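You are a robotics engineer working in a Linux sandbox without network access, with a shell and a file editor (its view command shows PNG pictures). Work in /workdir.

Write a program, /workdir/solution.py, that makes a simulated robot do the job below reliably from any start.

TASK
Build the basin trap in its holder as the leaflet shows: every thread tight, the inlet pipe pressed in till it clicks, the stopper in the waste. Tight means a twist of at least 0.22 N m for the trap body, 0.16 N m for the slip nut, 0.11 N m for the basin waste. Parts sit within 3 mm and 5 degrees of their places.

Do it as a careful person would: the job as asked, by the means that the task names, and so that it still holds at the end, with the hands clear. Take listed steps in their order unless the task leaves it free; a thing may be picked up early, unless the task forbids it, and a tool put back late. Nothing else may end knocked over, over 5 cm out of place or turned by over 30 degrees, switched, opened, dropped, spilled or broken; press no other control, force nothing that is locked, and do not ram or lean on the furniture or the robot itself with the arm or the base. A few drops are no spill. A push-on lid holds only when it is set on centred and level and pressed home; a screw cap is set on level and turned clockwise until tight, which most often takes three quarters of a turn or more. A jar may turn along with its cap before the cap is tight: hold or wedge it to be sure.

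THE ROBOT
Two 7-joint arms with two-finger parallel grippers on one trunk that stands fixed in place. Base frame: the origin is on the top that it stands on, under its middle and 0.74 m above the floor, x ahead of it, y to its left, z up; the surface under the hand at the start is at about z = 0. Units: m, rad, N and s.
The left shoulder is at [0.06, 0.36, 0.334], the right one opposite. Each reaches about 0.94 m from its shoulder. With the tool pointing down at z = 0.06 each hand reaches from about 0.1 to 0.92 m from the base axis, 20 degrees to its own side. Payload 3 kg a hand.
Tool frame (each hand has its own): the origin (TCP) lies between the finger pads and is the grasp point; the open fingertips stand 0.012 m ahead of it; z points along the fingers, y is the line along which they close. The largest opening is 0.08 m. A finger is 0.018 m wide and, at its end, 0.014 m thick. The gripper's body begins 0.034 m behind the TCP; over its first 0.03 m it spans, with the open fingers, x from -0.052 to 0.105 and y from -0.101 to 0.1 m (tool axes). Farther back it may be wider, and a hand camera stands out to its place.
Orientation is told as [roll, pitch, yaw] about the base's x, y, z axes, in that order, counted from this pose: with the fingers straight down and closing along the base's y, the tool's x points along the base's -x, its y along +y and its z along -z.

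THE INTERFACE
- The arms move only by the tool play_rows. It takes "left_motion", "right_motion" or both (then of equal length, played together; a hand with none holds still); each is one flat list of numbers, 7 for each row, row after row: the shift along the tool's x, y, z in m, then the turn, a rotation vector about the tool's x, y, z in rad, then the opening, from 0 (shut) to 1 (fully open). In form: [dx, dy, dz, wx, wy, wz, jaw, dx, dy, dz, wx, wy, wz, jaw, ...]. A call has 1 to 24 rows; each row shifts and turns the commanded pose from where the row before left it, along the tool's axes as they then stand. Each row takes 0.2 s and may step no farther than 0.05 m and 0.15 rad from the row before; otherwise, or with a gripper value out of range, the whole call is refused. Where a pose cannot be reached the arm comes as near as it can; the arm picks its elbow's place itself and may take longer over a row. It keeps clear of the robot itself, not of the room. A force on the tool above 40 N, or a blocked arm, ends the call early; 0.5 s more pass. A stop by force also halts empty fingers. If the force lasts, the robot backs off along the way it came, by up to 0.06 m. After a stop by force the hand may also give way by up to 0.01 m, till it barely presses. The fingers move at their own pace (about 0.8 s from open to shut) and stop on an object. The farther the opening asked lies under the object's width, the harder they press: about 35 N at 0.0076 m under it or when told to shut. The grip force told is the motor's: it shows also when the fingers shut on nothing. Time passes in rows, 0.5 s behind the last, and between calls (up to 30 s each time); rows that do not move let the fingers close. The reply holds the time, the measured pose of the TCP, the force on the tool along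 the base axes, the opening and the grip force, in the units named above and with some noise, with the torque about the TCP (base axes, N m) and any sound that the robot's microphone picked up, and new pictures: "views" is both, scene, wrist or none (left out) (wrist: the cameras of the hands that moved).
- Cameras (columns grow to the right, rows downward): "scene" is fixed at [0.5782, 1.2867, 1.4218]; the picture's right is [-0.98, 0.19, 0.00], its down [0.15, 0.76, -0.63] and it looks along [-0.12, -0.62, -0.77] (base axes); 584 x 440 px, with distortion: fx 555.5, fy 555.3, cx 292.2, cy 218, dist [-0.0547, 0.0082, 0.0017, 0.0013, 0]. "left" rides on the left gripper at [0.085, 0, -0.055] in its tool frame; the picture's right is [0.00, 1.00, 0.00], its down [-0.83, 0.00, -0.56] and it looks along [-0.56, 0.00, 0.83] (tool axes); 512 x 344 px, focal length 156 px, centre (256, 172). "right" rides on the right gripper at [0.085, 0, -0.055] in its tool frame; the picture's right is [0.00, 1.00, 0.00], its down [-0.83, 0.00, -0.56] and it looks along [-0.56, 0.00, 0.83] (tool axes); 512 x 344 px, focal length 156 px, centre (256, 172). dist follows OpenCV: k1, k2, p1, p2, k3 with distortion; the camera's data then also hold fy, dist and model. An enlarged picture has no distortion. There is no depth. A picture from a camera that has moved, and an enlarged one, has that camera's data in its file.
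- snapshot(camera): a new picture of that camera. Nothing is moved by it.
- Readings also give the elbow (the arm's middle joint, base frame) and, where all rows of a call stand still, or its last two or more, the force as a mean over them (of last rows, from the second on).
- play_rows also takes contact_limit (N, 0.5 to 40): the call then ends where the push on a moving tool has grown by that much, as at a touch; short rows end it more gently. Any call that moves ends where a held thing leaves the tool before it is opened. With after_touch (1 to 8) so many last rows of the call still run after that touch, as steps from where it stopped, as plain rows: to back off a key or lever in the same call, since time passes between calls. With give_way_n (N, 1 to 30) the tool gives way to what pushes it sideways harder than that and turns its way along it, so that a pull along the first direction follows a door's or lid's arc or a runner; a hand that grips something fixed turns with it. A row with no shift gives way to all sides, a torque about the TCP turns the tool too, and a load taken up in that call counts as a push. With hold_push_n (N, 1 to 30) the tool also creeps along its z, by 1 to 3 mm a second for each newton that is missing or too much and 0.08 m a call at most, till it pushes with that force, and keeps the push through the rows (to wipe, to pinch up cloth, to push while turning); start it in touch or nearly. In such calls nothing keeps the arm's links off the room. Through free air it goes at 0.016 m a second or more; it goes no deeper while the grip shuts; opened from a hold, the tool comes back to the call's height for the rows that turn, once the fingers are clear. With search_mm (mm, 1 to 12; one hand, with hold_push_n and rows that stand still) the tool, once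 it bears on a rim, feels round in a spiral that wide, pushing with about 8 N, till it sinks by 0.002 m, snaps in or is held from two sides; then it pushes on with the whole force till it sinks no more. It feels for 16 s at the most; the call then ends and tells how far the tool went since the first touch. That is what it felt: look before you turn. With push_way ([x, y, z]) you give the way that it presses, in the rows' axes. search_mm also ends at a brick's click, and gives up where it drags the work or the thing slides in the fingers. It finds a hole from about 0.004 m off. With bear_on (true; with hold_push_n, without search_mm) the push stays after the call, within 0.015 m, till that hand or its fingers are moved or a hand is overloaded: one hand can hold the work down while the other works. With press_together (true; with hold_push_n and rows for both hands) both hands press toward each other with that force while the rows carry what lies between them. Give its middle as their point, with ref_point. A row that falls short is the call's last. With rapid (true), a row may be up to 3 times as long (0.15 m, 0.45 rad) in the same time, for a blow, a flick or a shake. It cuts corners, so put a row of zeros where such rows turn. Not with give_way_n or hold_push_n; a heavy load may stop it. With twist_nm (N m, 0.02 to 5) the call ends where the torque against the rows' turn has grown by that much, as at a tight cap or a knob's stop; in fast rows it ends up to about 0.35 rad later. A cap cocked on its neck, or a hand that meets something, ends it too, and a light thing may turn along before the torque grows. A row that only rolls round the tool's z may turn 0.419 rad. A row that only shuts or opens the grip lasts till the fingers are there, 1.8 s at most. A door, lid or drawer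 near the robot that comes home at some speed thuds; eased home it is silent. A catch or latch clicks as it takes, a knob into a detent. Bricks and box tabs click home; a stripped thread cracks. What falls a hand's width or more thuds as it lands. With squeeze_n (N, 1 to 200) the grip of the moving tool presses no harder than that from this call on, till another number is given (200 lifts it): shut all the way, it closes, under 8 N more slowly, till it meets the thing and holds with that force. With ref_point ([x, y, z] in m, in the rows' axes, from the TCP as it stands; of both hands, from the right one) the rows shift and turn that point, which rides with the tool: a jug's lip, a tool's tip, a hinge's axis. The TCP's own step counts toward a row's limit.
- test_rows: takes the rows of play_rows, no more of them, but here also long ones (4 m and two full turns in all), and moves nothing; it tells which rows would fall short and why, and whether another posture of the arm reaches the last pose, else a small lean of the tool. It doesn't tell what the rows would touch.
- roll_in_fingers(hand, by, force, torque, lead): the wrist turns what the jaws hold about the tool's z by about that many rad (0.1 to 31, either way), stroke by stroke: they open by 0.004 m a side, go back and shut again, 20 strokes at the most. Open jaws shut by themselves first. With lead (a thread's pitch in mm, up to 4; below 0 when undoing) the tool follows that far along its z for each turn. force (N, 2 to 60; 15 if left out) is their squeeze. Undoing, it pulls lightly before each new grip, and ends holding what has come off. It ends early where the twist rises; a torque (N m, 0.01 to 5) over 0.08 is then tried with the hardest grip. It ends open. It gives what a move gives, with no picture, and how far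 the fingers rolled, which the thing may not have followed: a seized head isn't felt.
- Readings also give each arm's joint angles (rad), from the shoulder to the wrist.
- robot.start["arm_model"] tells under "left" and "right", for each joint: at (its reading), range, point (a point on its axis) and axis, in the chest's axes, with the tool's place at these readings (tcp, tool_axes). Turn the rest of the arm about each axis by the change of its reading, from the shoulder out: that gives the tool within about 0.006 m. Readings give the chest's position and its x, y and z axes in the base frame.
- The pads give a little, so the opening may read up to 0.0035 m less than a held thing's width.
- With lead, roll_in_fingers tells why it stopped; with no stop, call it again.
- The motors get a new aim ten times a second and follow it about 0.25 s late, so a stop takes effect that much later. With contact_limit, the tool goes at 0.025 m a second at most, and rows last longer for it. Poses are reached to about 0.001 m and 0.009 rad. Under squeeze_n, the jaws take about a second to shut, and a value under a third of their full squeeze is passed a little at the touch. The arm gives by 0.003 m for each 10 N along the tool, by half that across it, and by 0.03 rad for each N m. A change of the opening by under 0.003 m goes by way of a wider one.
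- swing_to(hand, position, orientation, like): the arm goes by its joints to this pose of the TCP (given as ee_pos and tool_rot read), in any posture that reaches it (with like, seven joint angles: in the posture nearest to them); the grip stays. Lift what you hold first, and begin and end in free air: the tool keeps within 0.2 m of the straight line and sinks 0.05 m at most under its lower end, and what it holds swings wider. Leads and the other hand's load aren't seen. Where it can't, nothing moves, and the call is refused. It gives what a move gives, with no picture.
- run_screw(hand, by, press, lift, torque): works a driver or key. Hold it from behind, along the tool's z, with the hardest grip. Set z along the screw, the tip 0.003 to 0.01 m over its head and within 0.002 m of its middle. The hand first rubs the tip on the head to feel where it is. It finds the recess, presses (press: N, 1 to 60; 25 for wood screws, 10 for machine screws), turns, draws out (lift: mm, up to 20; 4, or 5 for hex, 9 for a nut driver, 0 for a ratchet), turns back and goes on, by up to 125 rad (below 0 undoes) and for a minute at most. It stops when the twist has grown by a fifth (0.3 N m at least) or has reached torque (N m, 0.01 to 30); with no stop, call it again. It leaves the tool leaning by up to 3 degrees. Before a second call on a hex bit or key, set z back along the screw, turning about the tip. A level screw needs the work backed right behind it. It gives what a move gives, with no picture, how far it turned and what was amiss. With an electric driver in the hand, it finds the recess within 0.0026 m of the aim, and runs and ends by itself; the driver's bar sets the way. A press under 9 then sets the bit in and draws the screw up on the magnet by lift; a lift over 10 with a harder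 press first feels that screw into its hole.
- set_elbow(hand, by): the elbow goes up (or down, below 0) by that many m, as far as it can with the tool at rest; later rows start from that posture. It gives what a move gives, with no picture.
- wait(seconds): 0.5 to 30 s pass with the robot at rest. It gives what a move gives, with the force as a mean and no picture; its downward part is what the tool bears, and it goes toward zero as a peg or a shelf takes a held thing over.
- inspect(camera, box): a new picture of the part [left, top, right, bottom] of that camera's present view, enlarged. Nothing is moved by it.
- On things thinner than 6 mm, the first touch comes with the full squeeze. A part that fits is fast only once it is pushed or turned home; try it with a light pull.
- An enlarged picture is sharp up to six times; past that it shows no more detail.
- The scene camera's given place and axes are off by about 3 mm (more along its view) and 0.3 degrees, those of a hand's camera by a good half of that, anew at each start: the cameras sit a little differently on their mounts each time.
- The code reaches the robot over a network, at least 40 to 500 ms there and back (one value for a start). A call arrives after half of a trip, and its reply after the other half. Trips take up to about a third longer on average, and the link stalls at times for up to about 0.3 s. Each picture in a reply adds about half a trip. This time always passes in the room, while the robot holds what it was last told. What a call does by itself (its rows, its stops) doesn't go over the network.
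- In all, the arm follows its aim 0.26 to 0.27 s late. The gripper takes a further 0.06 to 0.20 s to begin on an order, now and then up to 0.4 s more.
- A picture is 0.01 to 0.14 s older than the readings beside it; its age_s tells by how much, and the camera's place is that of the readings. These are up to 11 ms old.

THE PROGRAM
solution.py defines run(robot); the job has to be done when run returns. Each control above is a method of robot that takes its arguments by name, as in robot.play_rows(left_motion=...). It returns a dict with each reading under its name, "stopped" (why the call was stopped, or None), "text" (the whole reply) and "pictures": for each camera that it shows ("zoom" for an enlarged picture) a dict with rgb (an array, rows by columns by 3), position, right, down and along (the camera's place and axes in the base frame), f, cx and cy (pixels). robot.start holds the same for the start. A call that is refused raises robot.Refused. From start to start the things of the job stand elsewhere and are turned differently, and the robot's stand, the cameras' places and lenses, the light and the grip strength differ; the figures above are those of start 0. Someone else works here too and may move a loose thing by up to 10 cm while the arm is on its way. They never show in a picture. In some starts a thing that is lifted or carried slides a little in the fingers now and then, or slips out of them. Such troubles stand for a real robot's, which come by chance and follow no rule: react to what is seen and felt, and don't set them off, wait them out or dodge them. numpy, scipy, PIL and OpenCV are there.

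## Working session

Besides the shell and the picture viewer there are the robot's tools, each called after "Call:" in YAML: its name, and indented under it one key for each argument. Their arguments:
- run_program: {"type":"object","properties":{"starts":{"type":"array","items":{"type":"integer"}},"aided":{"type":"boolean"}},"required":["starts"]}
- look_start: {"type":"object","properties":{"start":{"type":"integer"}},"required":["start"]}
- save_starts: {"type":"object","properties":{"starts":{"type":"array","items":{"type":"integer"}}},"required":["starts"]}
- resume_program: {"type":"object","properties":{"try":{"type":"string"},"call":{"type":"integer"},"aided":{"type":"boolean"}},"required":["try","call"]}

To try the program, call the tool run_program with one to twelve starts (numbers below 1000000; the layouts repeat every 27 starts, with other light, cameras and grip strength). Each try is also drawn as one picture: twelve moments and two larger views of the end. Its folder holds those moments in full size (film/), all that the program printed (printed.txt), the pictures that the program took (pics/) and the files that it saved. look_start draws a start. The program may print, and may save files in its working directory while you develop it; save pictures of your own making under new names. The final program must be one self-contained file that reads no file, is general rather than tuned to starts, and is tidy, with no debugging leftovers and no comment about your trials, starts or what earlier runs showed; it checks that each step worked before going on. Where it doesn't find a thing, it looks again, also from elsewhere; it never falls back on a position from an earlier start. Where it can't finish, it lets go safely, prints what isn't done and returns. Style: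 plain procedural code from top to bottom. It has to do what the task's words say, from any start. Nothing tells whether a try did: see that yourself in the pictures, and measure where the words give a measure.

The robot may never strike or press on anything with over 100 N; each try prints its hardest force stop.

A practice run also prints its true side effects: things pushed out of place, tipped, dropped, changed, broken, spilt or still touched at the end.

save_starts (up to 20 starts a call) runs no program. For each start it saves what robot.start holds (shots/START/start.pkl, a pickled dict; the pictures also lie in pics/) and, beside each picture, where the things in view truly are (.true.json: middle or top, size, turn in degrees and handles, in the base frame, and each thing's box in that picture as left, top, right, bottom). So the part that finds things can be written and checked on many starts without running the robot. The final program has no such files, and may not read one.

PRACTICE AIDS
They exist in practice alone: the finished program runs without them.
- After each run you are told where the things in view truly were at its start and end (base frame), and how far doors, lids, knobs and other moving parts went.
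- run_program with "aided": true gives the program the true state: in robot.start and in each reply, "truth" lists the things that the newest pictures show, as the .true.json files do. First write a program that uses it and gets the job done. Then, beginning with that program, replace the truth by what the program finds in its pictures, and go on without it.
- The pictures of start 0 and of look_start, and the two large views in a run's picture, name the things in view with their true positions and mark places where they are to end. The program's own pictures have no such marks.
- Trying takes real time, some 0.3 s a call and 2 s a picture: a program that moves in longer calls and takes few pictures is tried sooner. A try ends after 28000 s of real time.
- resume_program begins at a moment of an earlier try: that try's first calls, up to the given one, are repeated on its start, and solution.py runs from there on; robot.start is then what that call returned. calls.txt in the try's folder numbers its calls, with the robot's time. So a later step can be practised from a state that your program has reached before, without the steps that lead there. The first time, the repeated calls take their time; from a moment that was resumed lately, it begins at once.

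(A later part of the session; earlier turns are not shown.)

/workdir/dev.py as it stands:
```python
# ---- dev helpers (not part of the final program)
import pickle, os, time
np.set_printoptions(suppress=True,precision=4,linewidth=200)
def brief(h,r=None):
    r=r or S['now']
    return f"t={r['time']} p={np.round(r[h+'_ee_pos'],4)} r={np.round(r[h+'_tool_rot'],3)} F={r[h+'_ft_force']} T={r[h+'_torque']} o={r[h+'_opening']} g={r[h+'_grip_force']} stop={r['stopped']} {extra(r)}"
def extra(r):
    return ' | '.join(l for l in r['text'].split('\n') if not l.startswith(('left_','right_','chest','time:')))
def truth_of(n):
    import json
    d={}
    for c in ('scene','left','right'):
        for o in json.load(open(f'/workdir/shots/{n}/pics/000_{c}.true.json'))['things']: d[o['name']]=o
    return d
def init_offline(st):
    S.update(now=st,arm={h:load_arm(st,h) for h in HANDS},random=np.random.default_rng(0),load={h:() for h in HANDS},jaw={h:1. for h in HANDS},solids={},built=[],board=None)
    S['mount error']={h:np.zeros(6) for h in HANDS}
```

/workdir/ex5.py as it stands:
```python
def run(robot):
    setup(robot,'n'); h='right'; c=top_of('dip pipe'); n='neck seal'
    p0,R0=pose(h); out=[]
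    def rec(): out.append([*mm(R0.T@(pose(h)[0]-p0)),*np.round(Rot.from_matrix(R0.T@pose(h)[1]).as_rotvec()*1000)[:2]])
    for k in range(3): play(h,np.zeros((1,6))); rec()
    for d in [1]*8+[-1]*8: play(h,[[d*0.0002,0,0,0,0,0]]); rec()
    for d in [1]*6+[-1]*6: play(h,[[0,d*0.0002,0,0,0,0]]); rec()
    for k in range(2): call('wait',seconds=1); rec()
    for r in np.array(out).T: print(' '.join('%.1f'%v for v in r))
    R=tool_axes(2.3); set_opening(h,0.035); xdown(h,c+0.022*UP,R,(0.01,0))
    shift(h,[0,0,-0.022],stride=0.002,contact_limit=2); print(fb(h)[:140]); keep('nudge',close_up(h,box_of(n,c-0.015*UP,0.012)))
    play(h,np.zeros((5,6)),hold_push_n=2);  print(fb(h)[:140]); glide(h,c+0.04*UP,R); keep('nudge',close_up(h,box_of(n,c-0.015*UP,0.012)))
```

View /workdir/tmp/a.png

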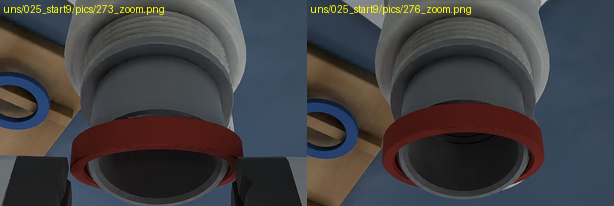

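```bash
cd /workdir; ls; ls runs | tail -8; wc -l src/*.py dev.py exhead.py ex5.py
```

```text
dev.py
devlib.py
ex1.py
ex2.py
ex3.py
ex4.py
ex5.py
exhead.py
mk.sh
mont.py
pics
runs
shots
solution.py
src
start0
tmp
018_start9
019_start9
020_start9
021_start9
022_start9
023_start9
024_start9
025_start9
   18 src/00_head.py
   37 src/10_parts.py
  175 src/20_kin.py
  118 src/30_move.py
  274 src/40_see.py
  147 src/45_fit.py
   62 src/50_plan.py
   17 dev.py
  107 exhead.py
   12 ex5.py
  967 total
```

```bash
cd /workdir; cat src/00_head.py src/10_parts.py src/20_kin.py src/30_move.py
```

```text
import cv2
import numpy as np
from scipy.ndimage import map_coordinates
from scipy.optimize import least_squares
from scipy.spatial.transform import Rotation as Rot

HANDS = ('left', 'right')
UP = np.array([0., 0., 1.])
TOOL_DOWN = np.diag([-1., 1., -1.])
FULL_OPENING = 0.08

# What the program knows at the moment: the robot, its last readings and the things on the table.
S = {}


class Trouble(Exception):
    """A step went wrong in a way that the step itself cannot mend."""

# ---------------------------------------------------------------- the things of the job

def shape(colour, outline, rims, **more):
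    """A turned part: its section as (radius, height) in mm, and which corners of it show as sharp circles."""
    outline = np.array(outline, float) / 1000
    return dict(colour=colour, outline=outline, rims=outline[rims], radius=outline[:, 0].max(),
                height=outline[:, 1].max(), **more)


PARTS = {
    'trap cup': shape('pale', [(0, 0), (22.5, 0), (22.5, 14), (28.95, 14.2), (29.1, 40.3), (24, 40.3), (25, 52),
                               (21, 52), (20.3, 51), (20.3, 14), (0, 14)], [3, 4, 6, 7]),
    'hair catcher': shape('teal', [(0, 0), (19.85, 0), (20, 52), (17.7, 52), (17.5, 2), (0, 2)], [1, 2, 3]),
    'cup seal': shape('black', [(26.2, 0), (28.85, 0), (29.1, 4), (25.75, 4)], [0, 1, 2, 3]),
    'trap body': shape('pale', [(25, 0), (29.55, 0), (29.5, 12), (26, 12), (26, 60), (24, 62), (18.5, 62), (19, 74),
                                (16.7, 74), (16.3, 60), (22, 60)], [1, 7, 8]),
    'dip pipe': shape('pale', [(13.5, 0), (15.75, 0), (16, 90), (19.4, 90), (19.4, 91.85), (16, 92), (16.05, 110),
                               (13.5, 110)], [1, 4, 6, 7]),
    'neck seal': shape('red', [(17.3, 0), (19.25, 0), (19.55, 6), (16.5, 6)], [0, 1, 2, 3]),
    'slip nut': shape('pale', [(20, 0), (24.7, 0), (24.7, 22.3), (23, 24), (16.65, 24), (16.8, 20.3), (20, 20.3)],
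                      [1, 2, 4, 5]),
    'inlet pipe': shape('pale', [(10.4, 0), (12.55, 0), (13, 15), (16, 15), (16, 32), (25.1, 32.5), (25.1, 48),
                                 (22.15, 48), (21.2, 47), (21.2, 35), (10.45, 35)], [1, 5, 6, 7, 10]),
    'waste washer': shape('blue', [(14.6, 0), (20.05, 0), (20.35, 4), (14.1, 4)], [0, 1, 2, 3]),
    'basin waste': shape('chrome', [(17, 0), (20.15, 0), (20.5, 29), (29.25, 29.1), (29.3, 35.9), (28, 37), (18, 37),
                                    (17, 36)], [1, 3, 4, 6]),
    'waste stopper': shape('black', [(0, 0), (16.5, 0), (16.5, 7), (21, 7), (21, 10), (7, 11), (7, 26.5), (5.5, 28),
                                     (0, 28)], [3, 4, 6]),
}
SEALS = ('cup seal', 'neck seal', 'waste washer')
HEX_FOOT = 0.0222
OUTLET_REACH, OUTLET_HEIGHT, OUTLET_RADIUS = 0.0565, 0.038, 0.021
HOLDER_PLATE = (0.0602, 0.05, 0.0095)
HOLDER_HEXAGONS, HOLDER_TOP = (0.0237, 0.0342), 0.02245
BOARD, RIB_TOP = (0.11, 0.038, 0.01), 0.018
LEAFLET_WIDTH, LEAFLET_DEPTH, LEAFLET_HEIGHT, LEAFLET_LEAN = 0.42, 0.195, 0.265, 0.125

# ---------------------------------------------------------------- geometry of the robot

# Balls that fill the right arm (the left is its mirror image): link, place from the shoulder at zero angles, radius.
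LINK_BALLS = np.array([
    [1, 0, 0, -.17, .06], [1, 0, -.01, -.11, .062], [1, 0, -.045, -.055, .06], [1, 0, -.07, 0, .062],
    [2, 0, 0, 0, .06], [2, 0, .07, 0, .062], [2, 0, .045, .055, .06], [2, 0, .01, .11, .062], [2, 0, 0, .17, .06],
    [3, 0, 0, .22, .058], [3, .035, .03, .27, .056], [3, .0825, .055, .316, .058],
    [4, .0825, -.055, .316, .058], [4, .04, -.03, .365, .056], [4, 0, 0, .415, .058],
    [5, 0, 0, .47, .058], [5, 0, .04, .525, .052], [5, 0, .072, .585, .042], [5, 0, .085, .64, .042],
    [5, 0, .075, .7, .056], [6, 0, 0, .7, .054], [6, -.045, 0, .695, .05], [6, -.088, 0, .66, .05],
    [6, -.088, 0, .715, .047], [7, -.088, 0, .76, .046], [7, -.088, 0, .79, .046]])
# Balls that fill the gripper's body and its camera, in the tool frame.
HAND_BALLS = np.array(
    [[0, y, -.058, .025] for y in np.linspace(-.075, .075, 7)]
    + [[0, y, -.088, .031] for y in np.linspace(-.072, .072, 5)]
    + [[0, y, z, r] for y, z, r in ((-.088, -.048, .016), (.088, -.048, .016), (-.06, -.125, .03), (.06, -.125, .03))]
    + [[-.036, y, z, .02] for y in (-.014, .014) for z in (-.058, -.08)]
    + [[.09, 0, -.062, .022], [.06, 0, -.08, .014]])
# Balls that fill the feet of both arms and the mast between them, in the base frame.
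STAND_BALLS = np.array(
    [[x, side * .36 + y, z, r] for side in (1, -1)
     for x, y, z, r in ((.06, 0, .03, .075), (.06, 0, .1, .062), (-.02, 0, .05, .08),
                        (.01, .06, .01, .038), (.01, -.06, .01, .038), (.06, 0, .18, .058), (.06, 0, .33, .058))]
    + [[0, 0, .025, .056], [0, 0, .07, .042]]
    + [[x, y, .1, .018] for x in (-.09, -.05, .02, .045, .068) for y in (-.014, .014)]
    + [[-.226 * (z - .11), 0, z, .028] for z in np.arange(.13, 1.1, .04)])


def unit(v):
    return v / np.linalg.norm(v, axis=-1, keepdims=True)


def heading(angle):
    return np.stack([np.cos(angle), np.sin(angle), 0 * angle], -1)


def wrap(angle, period=2 * np.pi):
    return (angle + period / 2) % period - period / 2


def turned(vector):
    return Rot.from_rotvec(vector).as_matrix()


def tool_axes(yaw, pitch=0.0, roll=0.0):
    """Tool axes for the angles as the robot tells them."""
    return Rot.from_euler('xyz', np.stack(np.broadcast_arrays(roll, pitch, yaw), -1)).as_matrix() @ TOOL_DOWN


def tool_angles(axes):
    return Rot.from_matrix(axes @ TOOL_DOWN).as_euler('xyz')


def load_arm(start, hand):
    """The arm's joints and tool in the base frame with all angles at zero."""
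    model = start['arm_model'][hand]
    turn, shift, points, axes = np.eye(3), np.array(start['chest position'], float), [], []
    for point, axis, angle in zip(np.array(model['point']), unit(np.array(model['axis'])), model['at']):
        points.append(turn @ point + shift)
        axes.append(turn @ axis)
        back = turned(-angle * axis)
        shift, turn = shift + turn @ (point - back @ point), turn @ back
    mirror = [1, -1 if hand == 'left' else 1, 1]
    return dict(points=np.array(points), axes=np.array(axes), range=np.array(model['range']),
                cross=np.array([np.cross(np.eye(3), axis) for axis in axes]),
                tcp=turn @ model['tcp'] + shift, tool=turn @ np.array(model['tool_axes']).T,
                balls=LINK_BALLS[:, 1:4] * mirror + points[0])


def forward(hand, q):
    """For rows of joint angles: the TCP, the tool axes, and each link's turn and shift."""
    arm, q = S['arm'][hand], np.atleast_2d(q)
    turn, shift, turns, shifts = np.eye(3)[None], np.zeros((1, 3)), [], []
    for i, (k, point) in enumerate(zip(arm['cross'], arm['points'])):
        angle = q[:, i, None, None]
        step = np.eye(3) + np.sin(angle) * k + (1 - np.cos(angle)) * (k @ k)
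        shift, turn = shift + (turn @ (point - step @ point)[..., None])[..., 0], turn @ step
        turns.append(turn)
        shifts.append(shift)
    return turn @ arm['tcp'] + shift, turn @ arm['tool'], np.stack(turns, 1), np.stack(shifts, 1)


def inverse(hand, place, axes, q, rounds=30, margin=0.05):
    """Joint angles near the rows of q that reach the poses, and which of them do."""
    arm, q = S['arm'][hand], np.array(np.atleast_2d(q), float)
    low, high = arm['range'][:, 0] + margin, arm['range'][:, 1] - margin
    for left in range(rounds, -1, -1):
        q = np.clip(q, low, high)
        tcp, tool, turns, shifts = forward(hand, q)
        error = np.hstack([place - tcp, 0.3 * Rot.from_matrix(axes @ tool.transpose(0, 2, 1)).as_rotvec()])
        done = np.linalg.norm(error, axis=1) < 5e-4
        if left == 0 or done.all():
            return q, done
        axis = np.einsum('nkij,kj->nki', turns, arm['axes'])
        lever = tcp[:, None] - np.einsum('nkij,kj->nki', turns, arm['points']) - shifts
        jacobian = np.concatenate([np.cross(axis, lever), 0.3 * axis], 2)
        for _ in range(2):
            square = jacobian.transpose(0, 2, 1) @ jacobian + 4e-4 * np.eye(6)
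            step = (jacobian @ np.linalg.solve(square, error[..., None]))[..., 0]
            jacobian = jacobian * ~((q <= low) & (step < 0) | (q >= high) & (step > 0))[..., None]
        q = q + step * np.minimum(1, 0.5 / (np.abs(step).max(1, keepdims=True) + 1e-9))


def postures(hand, place, axes, tries=6):
    """Several elbow-up postures for each pose: the index of the pose and the joint angles."""
    arm, side = S['arm'][hand], -1 if hand == 'left' else 1
    axes = axes.reshape(-1, 3, 3)
    index = np.repeat(np.arange(len(axes)), tries)
    place, axes = np.broadcast_to(place, (len(axes), 3))[index], axes[index]
    wrist = place - 0.2 * axes[:, :, 2] - arm['points'][0]
    bearing, reach = np.arctan2(wrist[:, 1], wrist[:, 0]), np.hypot(wrist[:, 0], wrist[:, 1])
    yaw = np.arctan2(axes[:, 1, 1], axes[:, 0, 1]) - np.pi / 2
    middle = arm['range'][6].mean()
    q = np.tile([0., 0., 0., 0., 0., 1., 0.], (len(index), 1))
    q[:, 0], q[:, 1], q[:, 3] = side * bearing, 2.2 * reach - 0.9, 3.6 - 3 * reach
    q[:, 6] = middle + wrap(side * (bearing - yaw) - middle)
    scatter = S['random'].normal(size=q.shape) * [.7, .5, .7, .1, .7, .3, .5]
    scatter[::tries] = 0
    q, done = inverse(hand, place, axes, q + scatter)
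    return index[done], q[done]


def awkwardness(hand, q):
    """How far postures are from an upright elbow with room left in every joint."""
    limits = S['arm'][hand]['range']
    room = np.minimum(q - limits[:, 0], limits[:, 1] - q)
    elbow = robot_balls(hand, q, 0)[0][:, 11:13, 2].mean(1)
    return (0.25 * (q[:, 2] ** 2 + q[:, 4] ** 2) + 12 * (np.maximum(0.3 - room, 0) ** 2).sum(1)
            + 8 * np.maximum(0.5 - elbow, 0) + 3 * np.maximum(0.95 - q[:, 3], 0))


def robot_balls(hand, q, opening, load=()):
    """Middles and radii of the balls that fill an arm, its gripper, its fingers and its load."""
    tcp, tool, turns, shifts = forward(hand, q)
    link = LINK_BALLS[:, 0].astype(int) - 1
    fingers = [[0, side * (opening / 2 + y), z, r] for side in (1, -1)
               for y, z, r in ((.006, .001, .011), (.012, -.02, .014))]
    local = np.vstack([HAND_BALLS, fingers, *load])
    middles = np.concatenate([np.einsum('nbij,bj->nbi', turns[:, link], S['arm'][hand]['balls']) + shifts[:, link],
                              np.einsum('nij,bj->nbi', tool, local[:, :3]) + tcp[:, None]], 1)
    return middles, np.concatenate([LINK_BALLS[:, 4], local[:, 3]])


def ball_gap(middles, radii, others, other_radii):
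    """The least gap, for each row, between two sets of balls."""
    square = ((middles ** 2).sum(-1)[..., None] + (others ** 2).sum(-1)[..., None, :]
              - 2 * middles @ np.swapaxes(others, -1, -2))
    return (np.sqrt(np.maximum(square, 0)) - radii[:, None] - other_radii).min((1, 2))


def clearance(hand, q, opening, load=(), skip=(), alone=False):
    """The least gap, for each posture, to the robot itself, the room and the things not in skip."""
    middles, radii = robot_balls(hand, q, opening, load)
    fingers = len(LINK_BALLS) + len(HAND_BALLS)
    gaps = [ball_gap(middles[:, 9:], radii[9:], STAND_BALLS[:, :3], STAND_BALLS[:, 3]) - 0.01,
            ball_gap(middles[:, 19:], radii[19:], middles[:, :9], radii[:9]) - 0.01,
            (middles[:, 9:fingers, 2] - radii[9:fingers]).min(1) - 0.01]
    if not alone:
        other = other_hand(hand)
        theirs, their_radii = robot_balls(other, joints(other), FULL_OPENING, S['load'][other])
        gaps.append(ball_gap(middles, radii, theirs[0], their_radii) - 0.015)
    middles, radii = middles[:, 9:], radii[9:]
    for name, (x, y, radius, top) in obstacles():
        if name not in skip:
            out, over = np.hypot(middles[..., 0] - x, middles[..., 1] - y) - radius, middles[..., 2] - top
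            gap = np.hypot(np.maximum(out, 0), np.maximum(over, 0)) + np.minimum(np.maximum(out, over), 0)
            gaps.append((gap - radii).min(1))
    for planes in S['solids'].values():
        gaps.append(((middles @ planes[:, :3].T - planes[:, 3]).max(-1) - radii).min(1))
    return np.min(gaps, 0)


def other_hand(hand):
    return HANDS[1 - HANDS.index(hand)]

# ---------------------------------------------------------------- moving

def call(control, **arguments):
    """Use a control of the robot and keep its readings."""
    reply = getattr(S['robot'], control)(**arguments)
    if 'left_ee_pos' in reply:
        S['now'] = reply
    return reply


def joints(hand):
    return np.array(S['now'][hand + '_joint angles'])


def pose(hand):
    roll, pitch, yaw = S['now'][hand + '_tool_rot']
    return np.array(S['now'][hand + '_ee_pos']), tool_axes(yaw, pitch, roll)


def play(hand, steps, **options):
    """Play rows of six numbers with the grip as last told."""
    rows = [float(value) for step in steps for value in (*step, S['jaw'][hand])]
    return call('play_rows', **{hand + '_motion': rows}, **options)


def shift(hand, offset, turn=(0, 0, 0), stride=0.03, **options):
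    """Shift and turn the tool in a straight line; both are given along the base axes."""
    axes, offset = pose(hand)[1], np.array(offset, float)
    turn = axes.T @ turn
    count = int(max(1, np.ceil(np.linalg.norm(offset) / stride), np.ceil(np.linalg.norm(turn) / 0.14)))
    steps = [[*((axes @ turned(turn * i / count)).T @ offset / count), *(turn / count)] for i in range(count)]
    for first in range(0, count, 24):
        reply = play(hand, steps[first:first + 24], **options)
        if reply['stopped']:
            break
    return reply


def glide(hand, place, axes=None, **options):
    """Go to a pose in a straight line."""
    here, now = pose(hand)
    turn = np.zeros(3) if axes is None else Rot.from_matrix(axes @ now.T).as_rotvec()
    return shift(hand, place - here, turn, **options)


def set_opening(hand, opening, **options):
    S['jaw'][hand] = float(np.clip(opening / FULL_OPENING, 0, 1))
    return play(hand, np.zeros((2, 6)), **options)


def way_is_free(hand, start, goal, need):
    """Whether the straight way by the joints keeps the gap needed, or near its ends as much as they have."""
    count = int(np.abs(goal - start).max() / 0.04) + 3
    way = np.linspace(start, goal, count)
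    gap = clearance(hand, way, S['now'][hand + '_opening'], S['load'][hand])
    tcp = forward(hand, way)[0]
    least = np.minimum(gap[0] + 0.15 * np.linalg.norm(tcp - tcp[0], axis=1),
                       gap[-1] + 0.15 * np.linalg.norm(tcp - tcp[-1], axis=1)) - 0.003
    return (gap >= np.minimum(need, least)).all() and tcp[:, 2].min() > min(tcp[0, 2], tcp[-1, 2]) - 0.02


def find_way(hand, goal):
    """Postures that lead to the goal through free air, by way of up to two raised ones."""
    start = joints(hand)
    for need in (0.035, 0.02, 0.008):
        if way_is_free(hand, start, goal, need):
            return [goal]
        share = S['random'].uniform(-0.1, 1.1, (160, 1))
        stops = start + share * (goal - start) + S['random'].normal(size=(160, 7)) * 0.15
        tcp, tool = forward(hand, stops)[:2]
        tcp += S['random'].normal(size=tcp.shape) * 0.06
        tcp[:, 2] = np.maximum(tcp[:, 2], S['random'].uniform(0.2, 0.48, len(tcp)))
        stops, done = inverse(hand, tcp, tool, stops)
        stops = stops[done & (clearance(hand, stops, S['now'][hand + '_opening'], S['load'][hand]) > need)]
        stops = stops[np.argsort(np.linalg.norm(stops - start, axis=1) + np.linalg.norm(stops - goal, axis=1))]
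        firsts, lasts = [], []
        for stop in stops:
            from_start, to_goal = way_is_free(hand, start, stop, need), way_is_free(hand, stop, goal, need)
            if from_start and to_goal:
                return [stop, goal]
            firsts += [stop] * int(from_start)
            lasts += [stop] * int(to_goal)
        for first in firsts[:8]:
            for last in lasts[:8]:
                if way_is_free(hand, first, last, need):
                    return [first, last, goal]
    return None


def travel(hand, goal):
    """Bring the arm into a posture, in swings short enough to keep to the planned way."""
    free = clearance(hand, goal, S['now'][hand + '_opening'], S['load'][hand])[0] > -0.002
    way = find_way(hand, goal) if free else None
    if way is None:
        raise Trouble('no free way for the %s arm' % hand)
    for stop in way:
        start = joints(hand)
        count = int(np.ceil(max(np.abs(stop - start)[:6].max() / 0.6, abs(stop[6] - start[6]) / 1.5, 1e-3)))
        for q in np.linspace(start, stop, count + 1)[1:]:
            tcp, tool = forward(hand, q)[:2]
            try:
                reply = call('swing_to', hand=hand, position=tcp[0].tolist(),
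                             orientation=tool_angles(tool[0]).tolist(), like=q.tolist())
            except S['robot'].Refused as refusal:
                raise Trouble('the %s arm cannot swing there: %s' % (hand, refusal))
            if reply['stopped']:
                raise Trouble('the %s arm was stopped: %s' % (hand, reply['stopped']))



def settle(hand, place, axes, within=0.0003):
    """Go to a pose and make up for what the arm falls short of it."""
    for _ in range(4):
        here, now = pose(hand)
        if np.linalg.norm(place - here) < within and Rot.from_matrix(axes @ now.T).magnitude() < 0.005:
            break
        if glide(hand, place, axes)['stopped']:
            raise Trouble('the %s arm was stopped: %s' % (hand, S['now']['stopped']))
```

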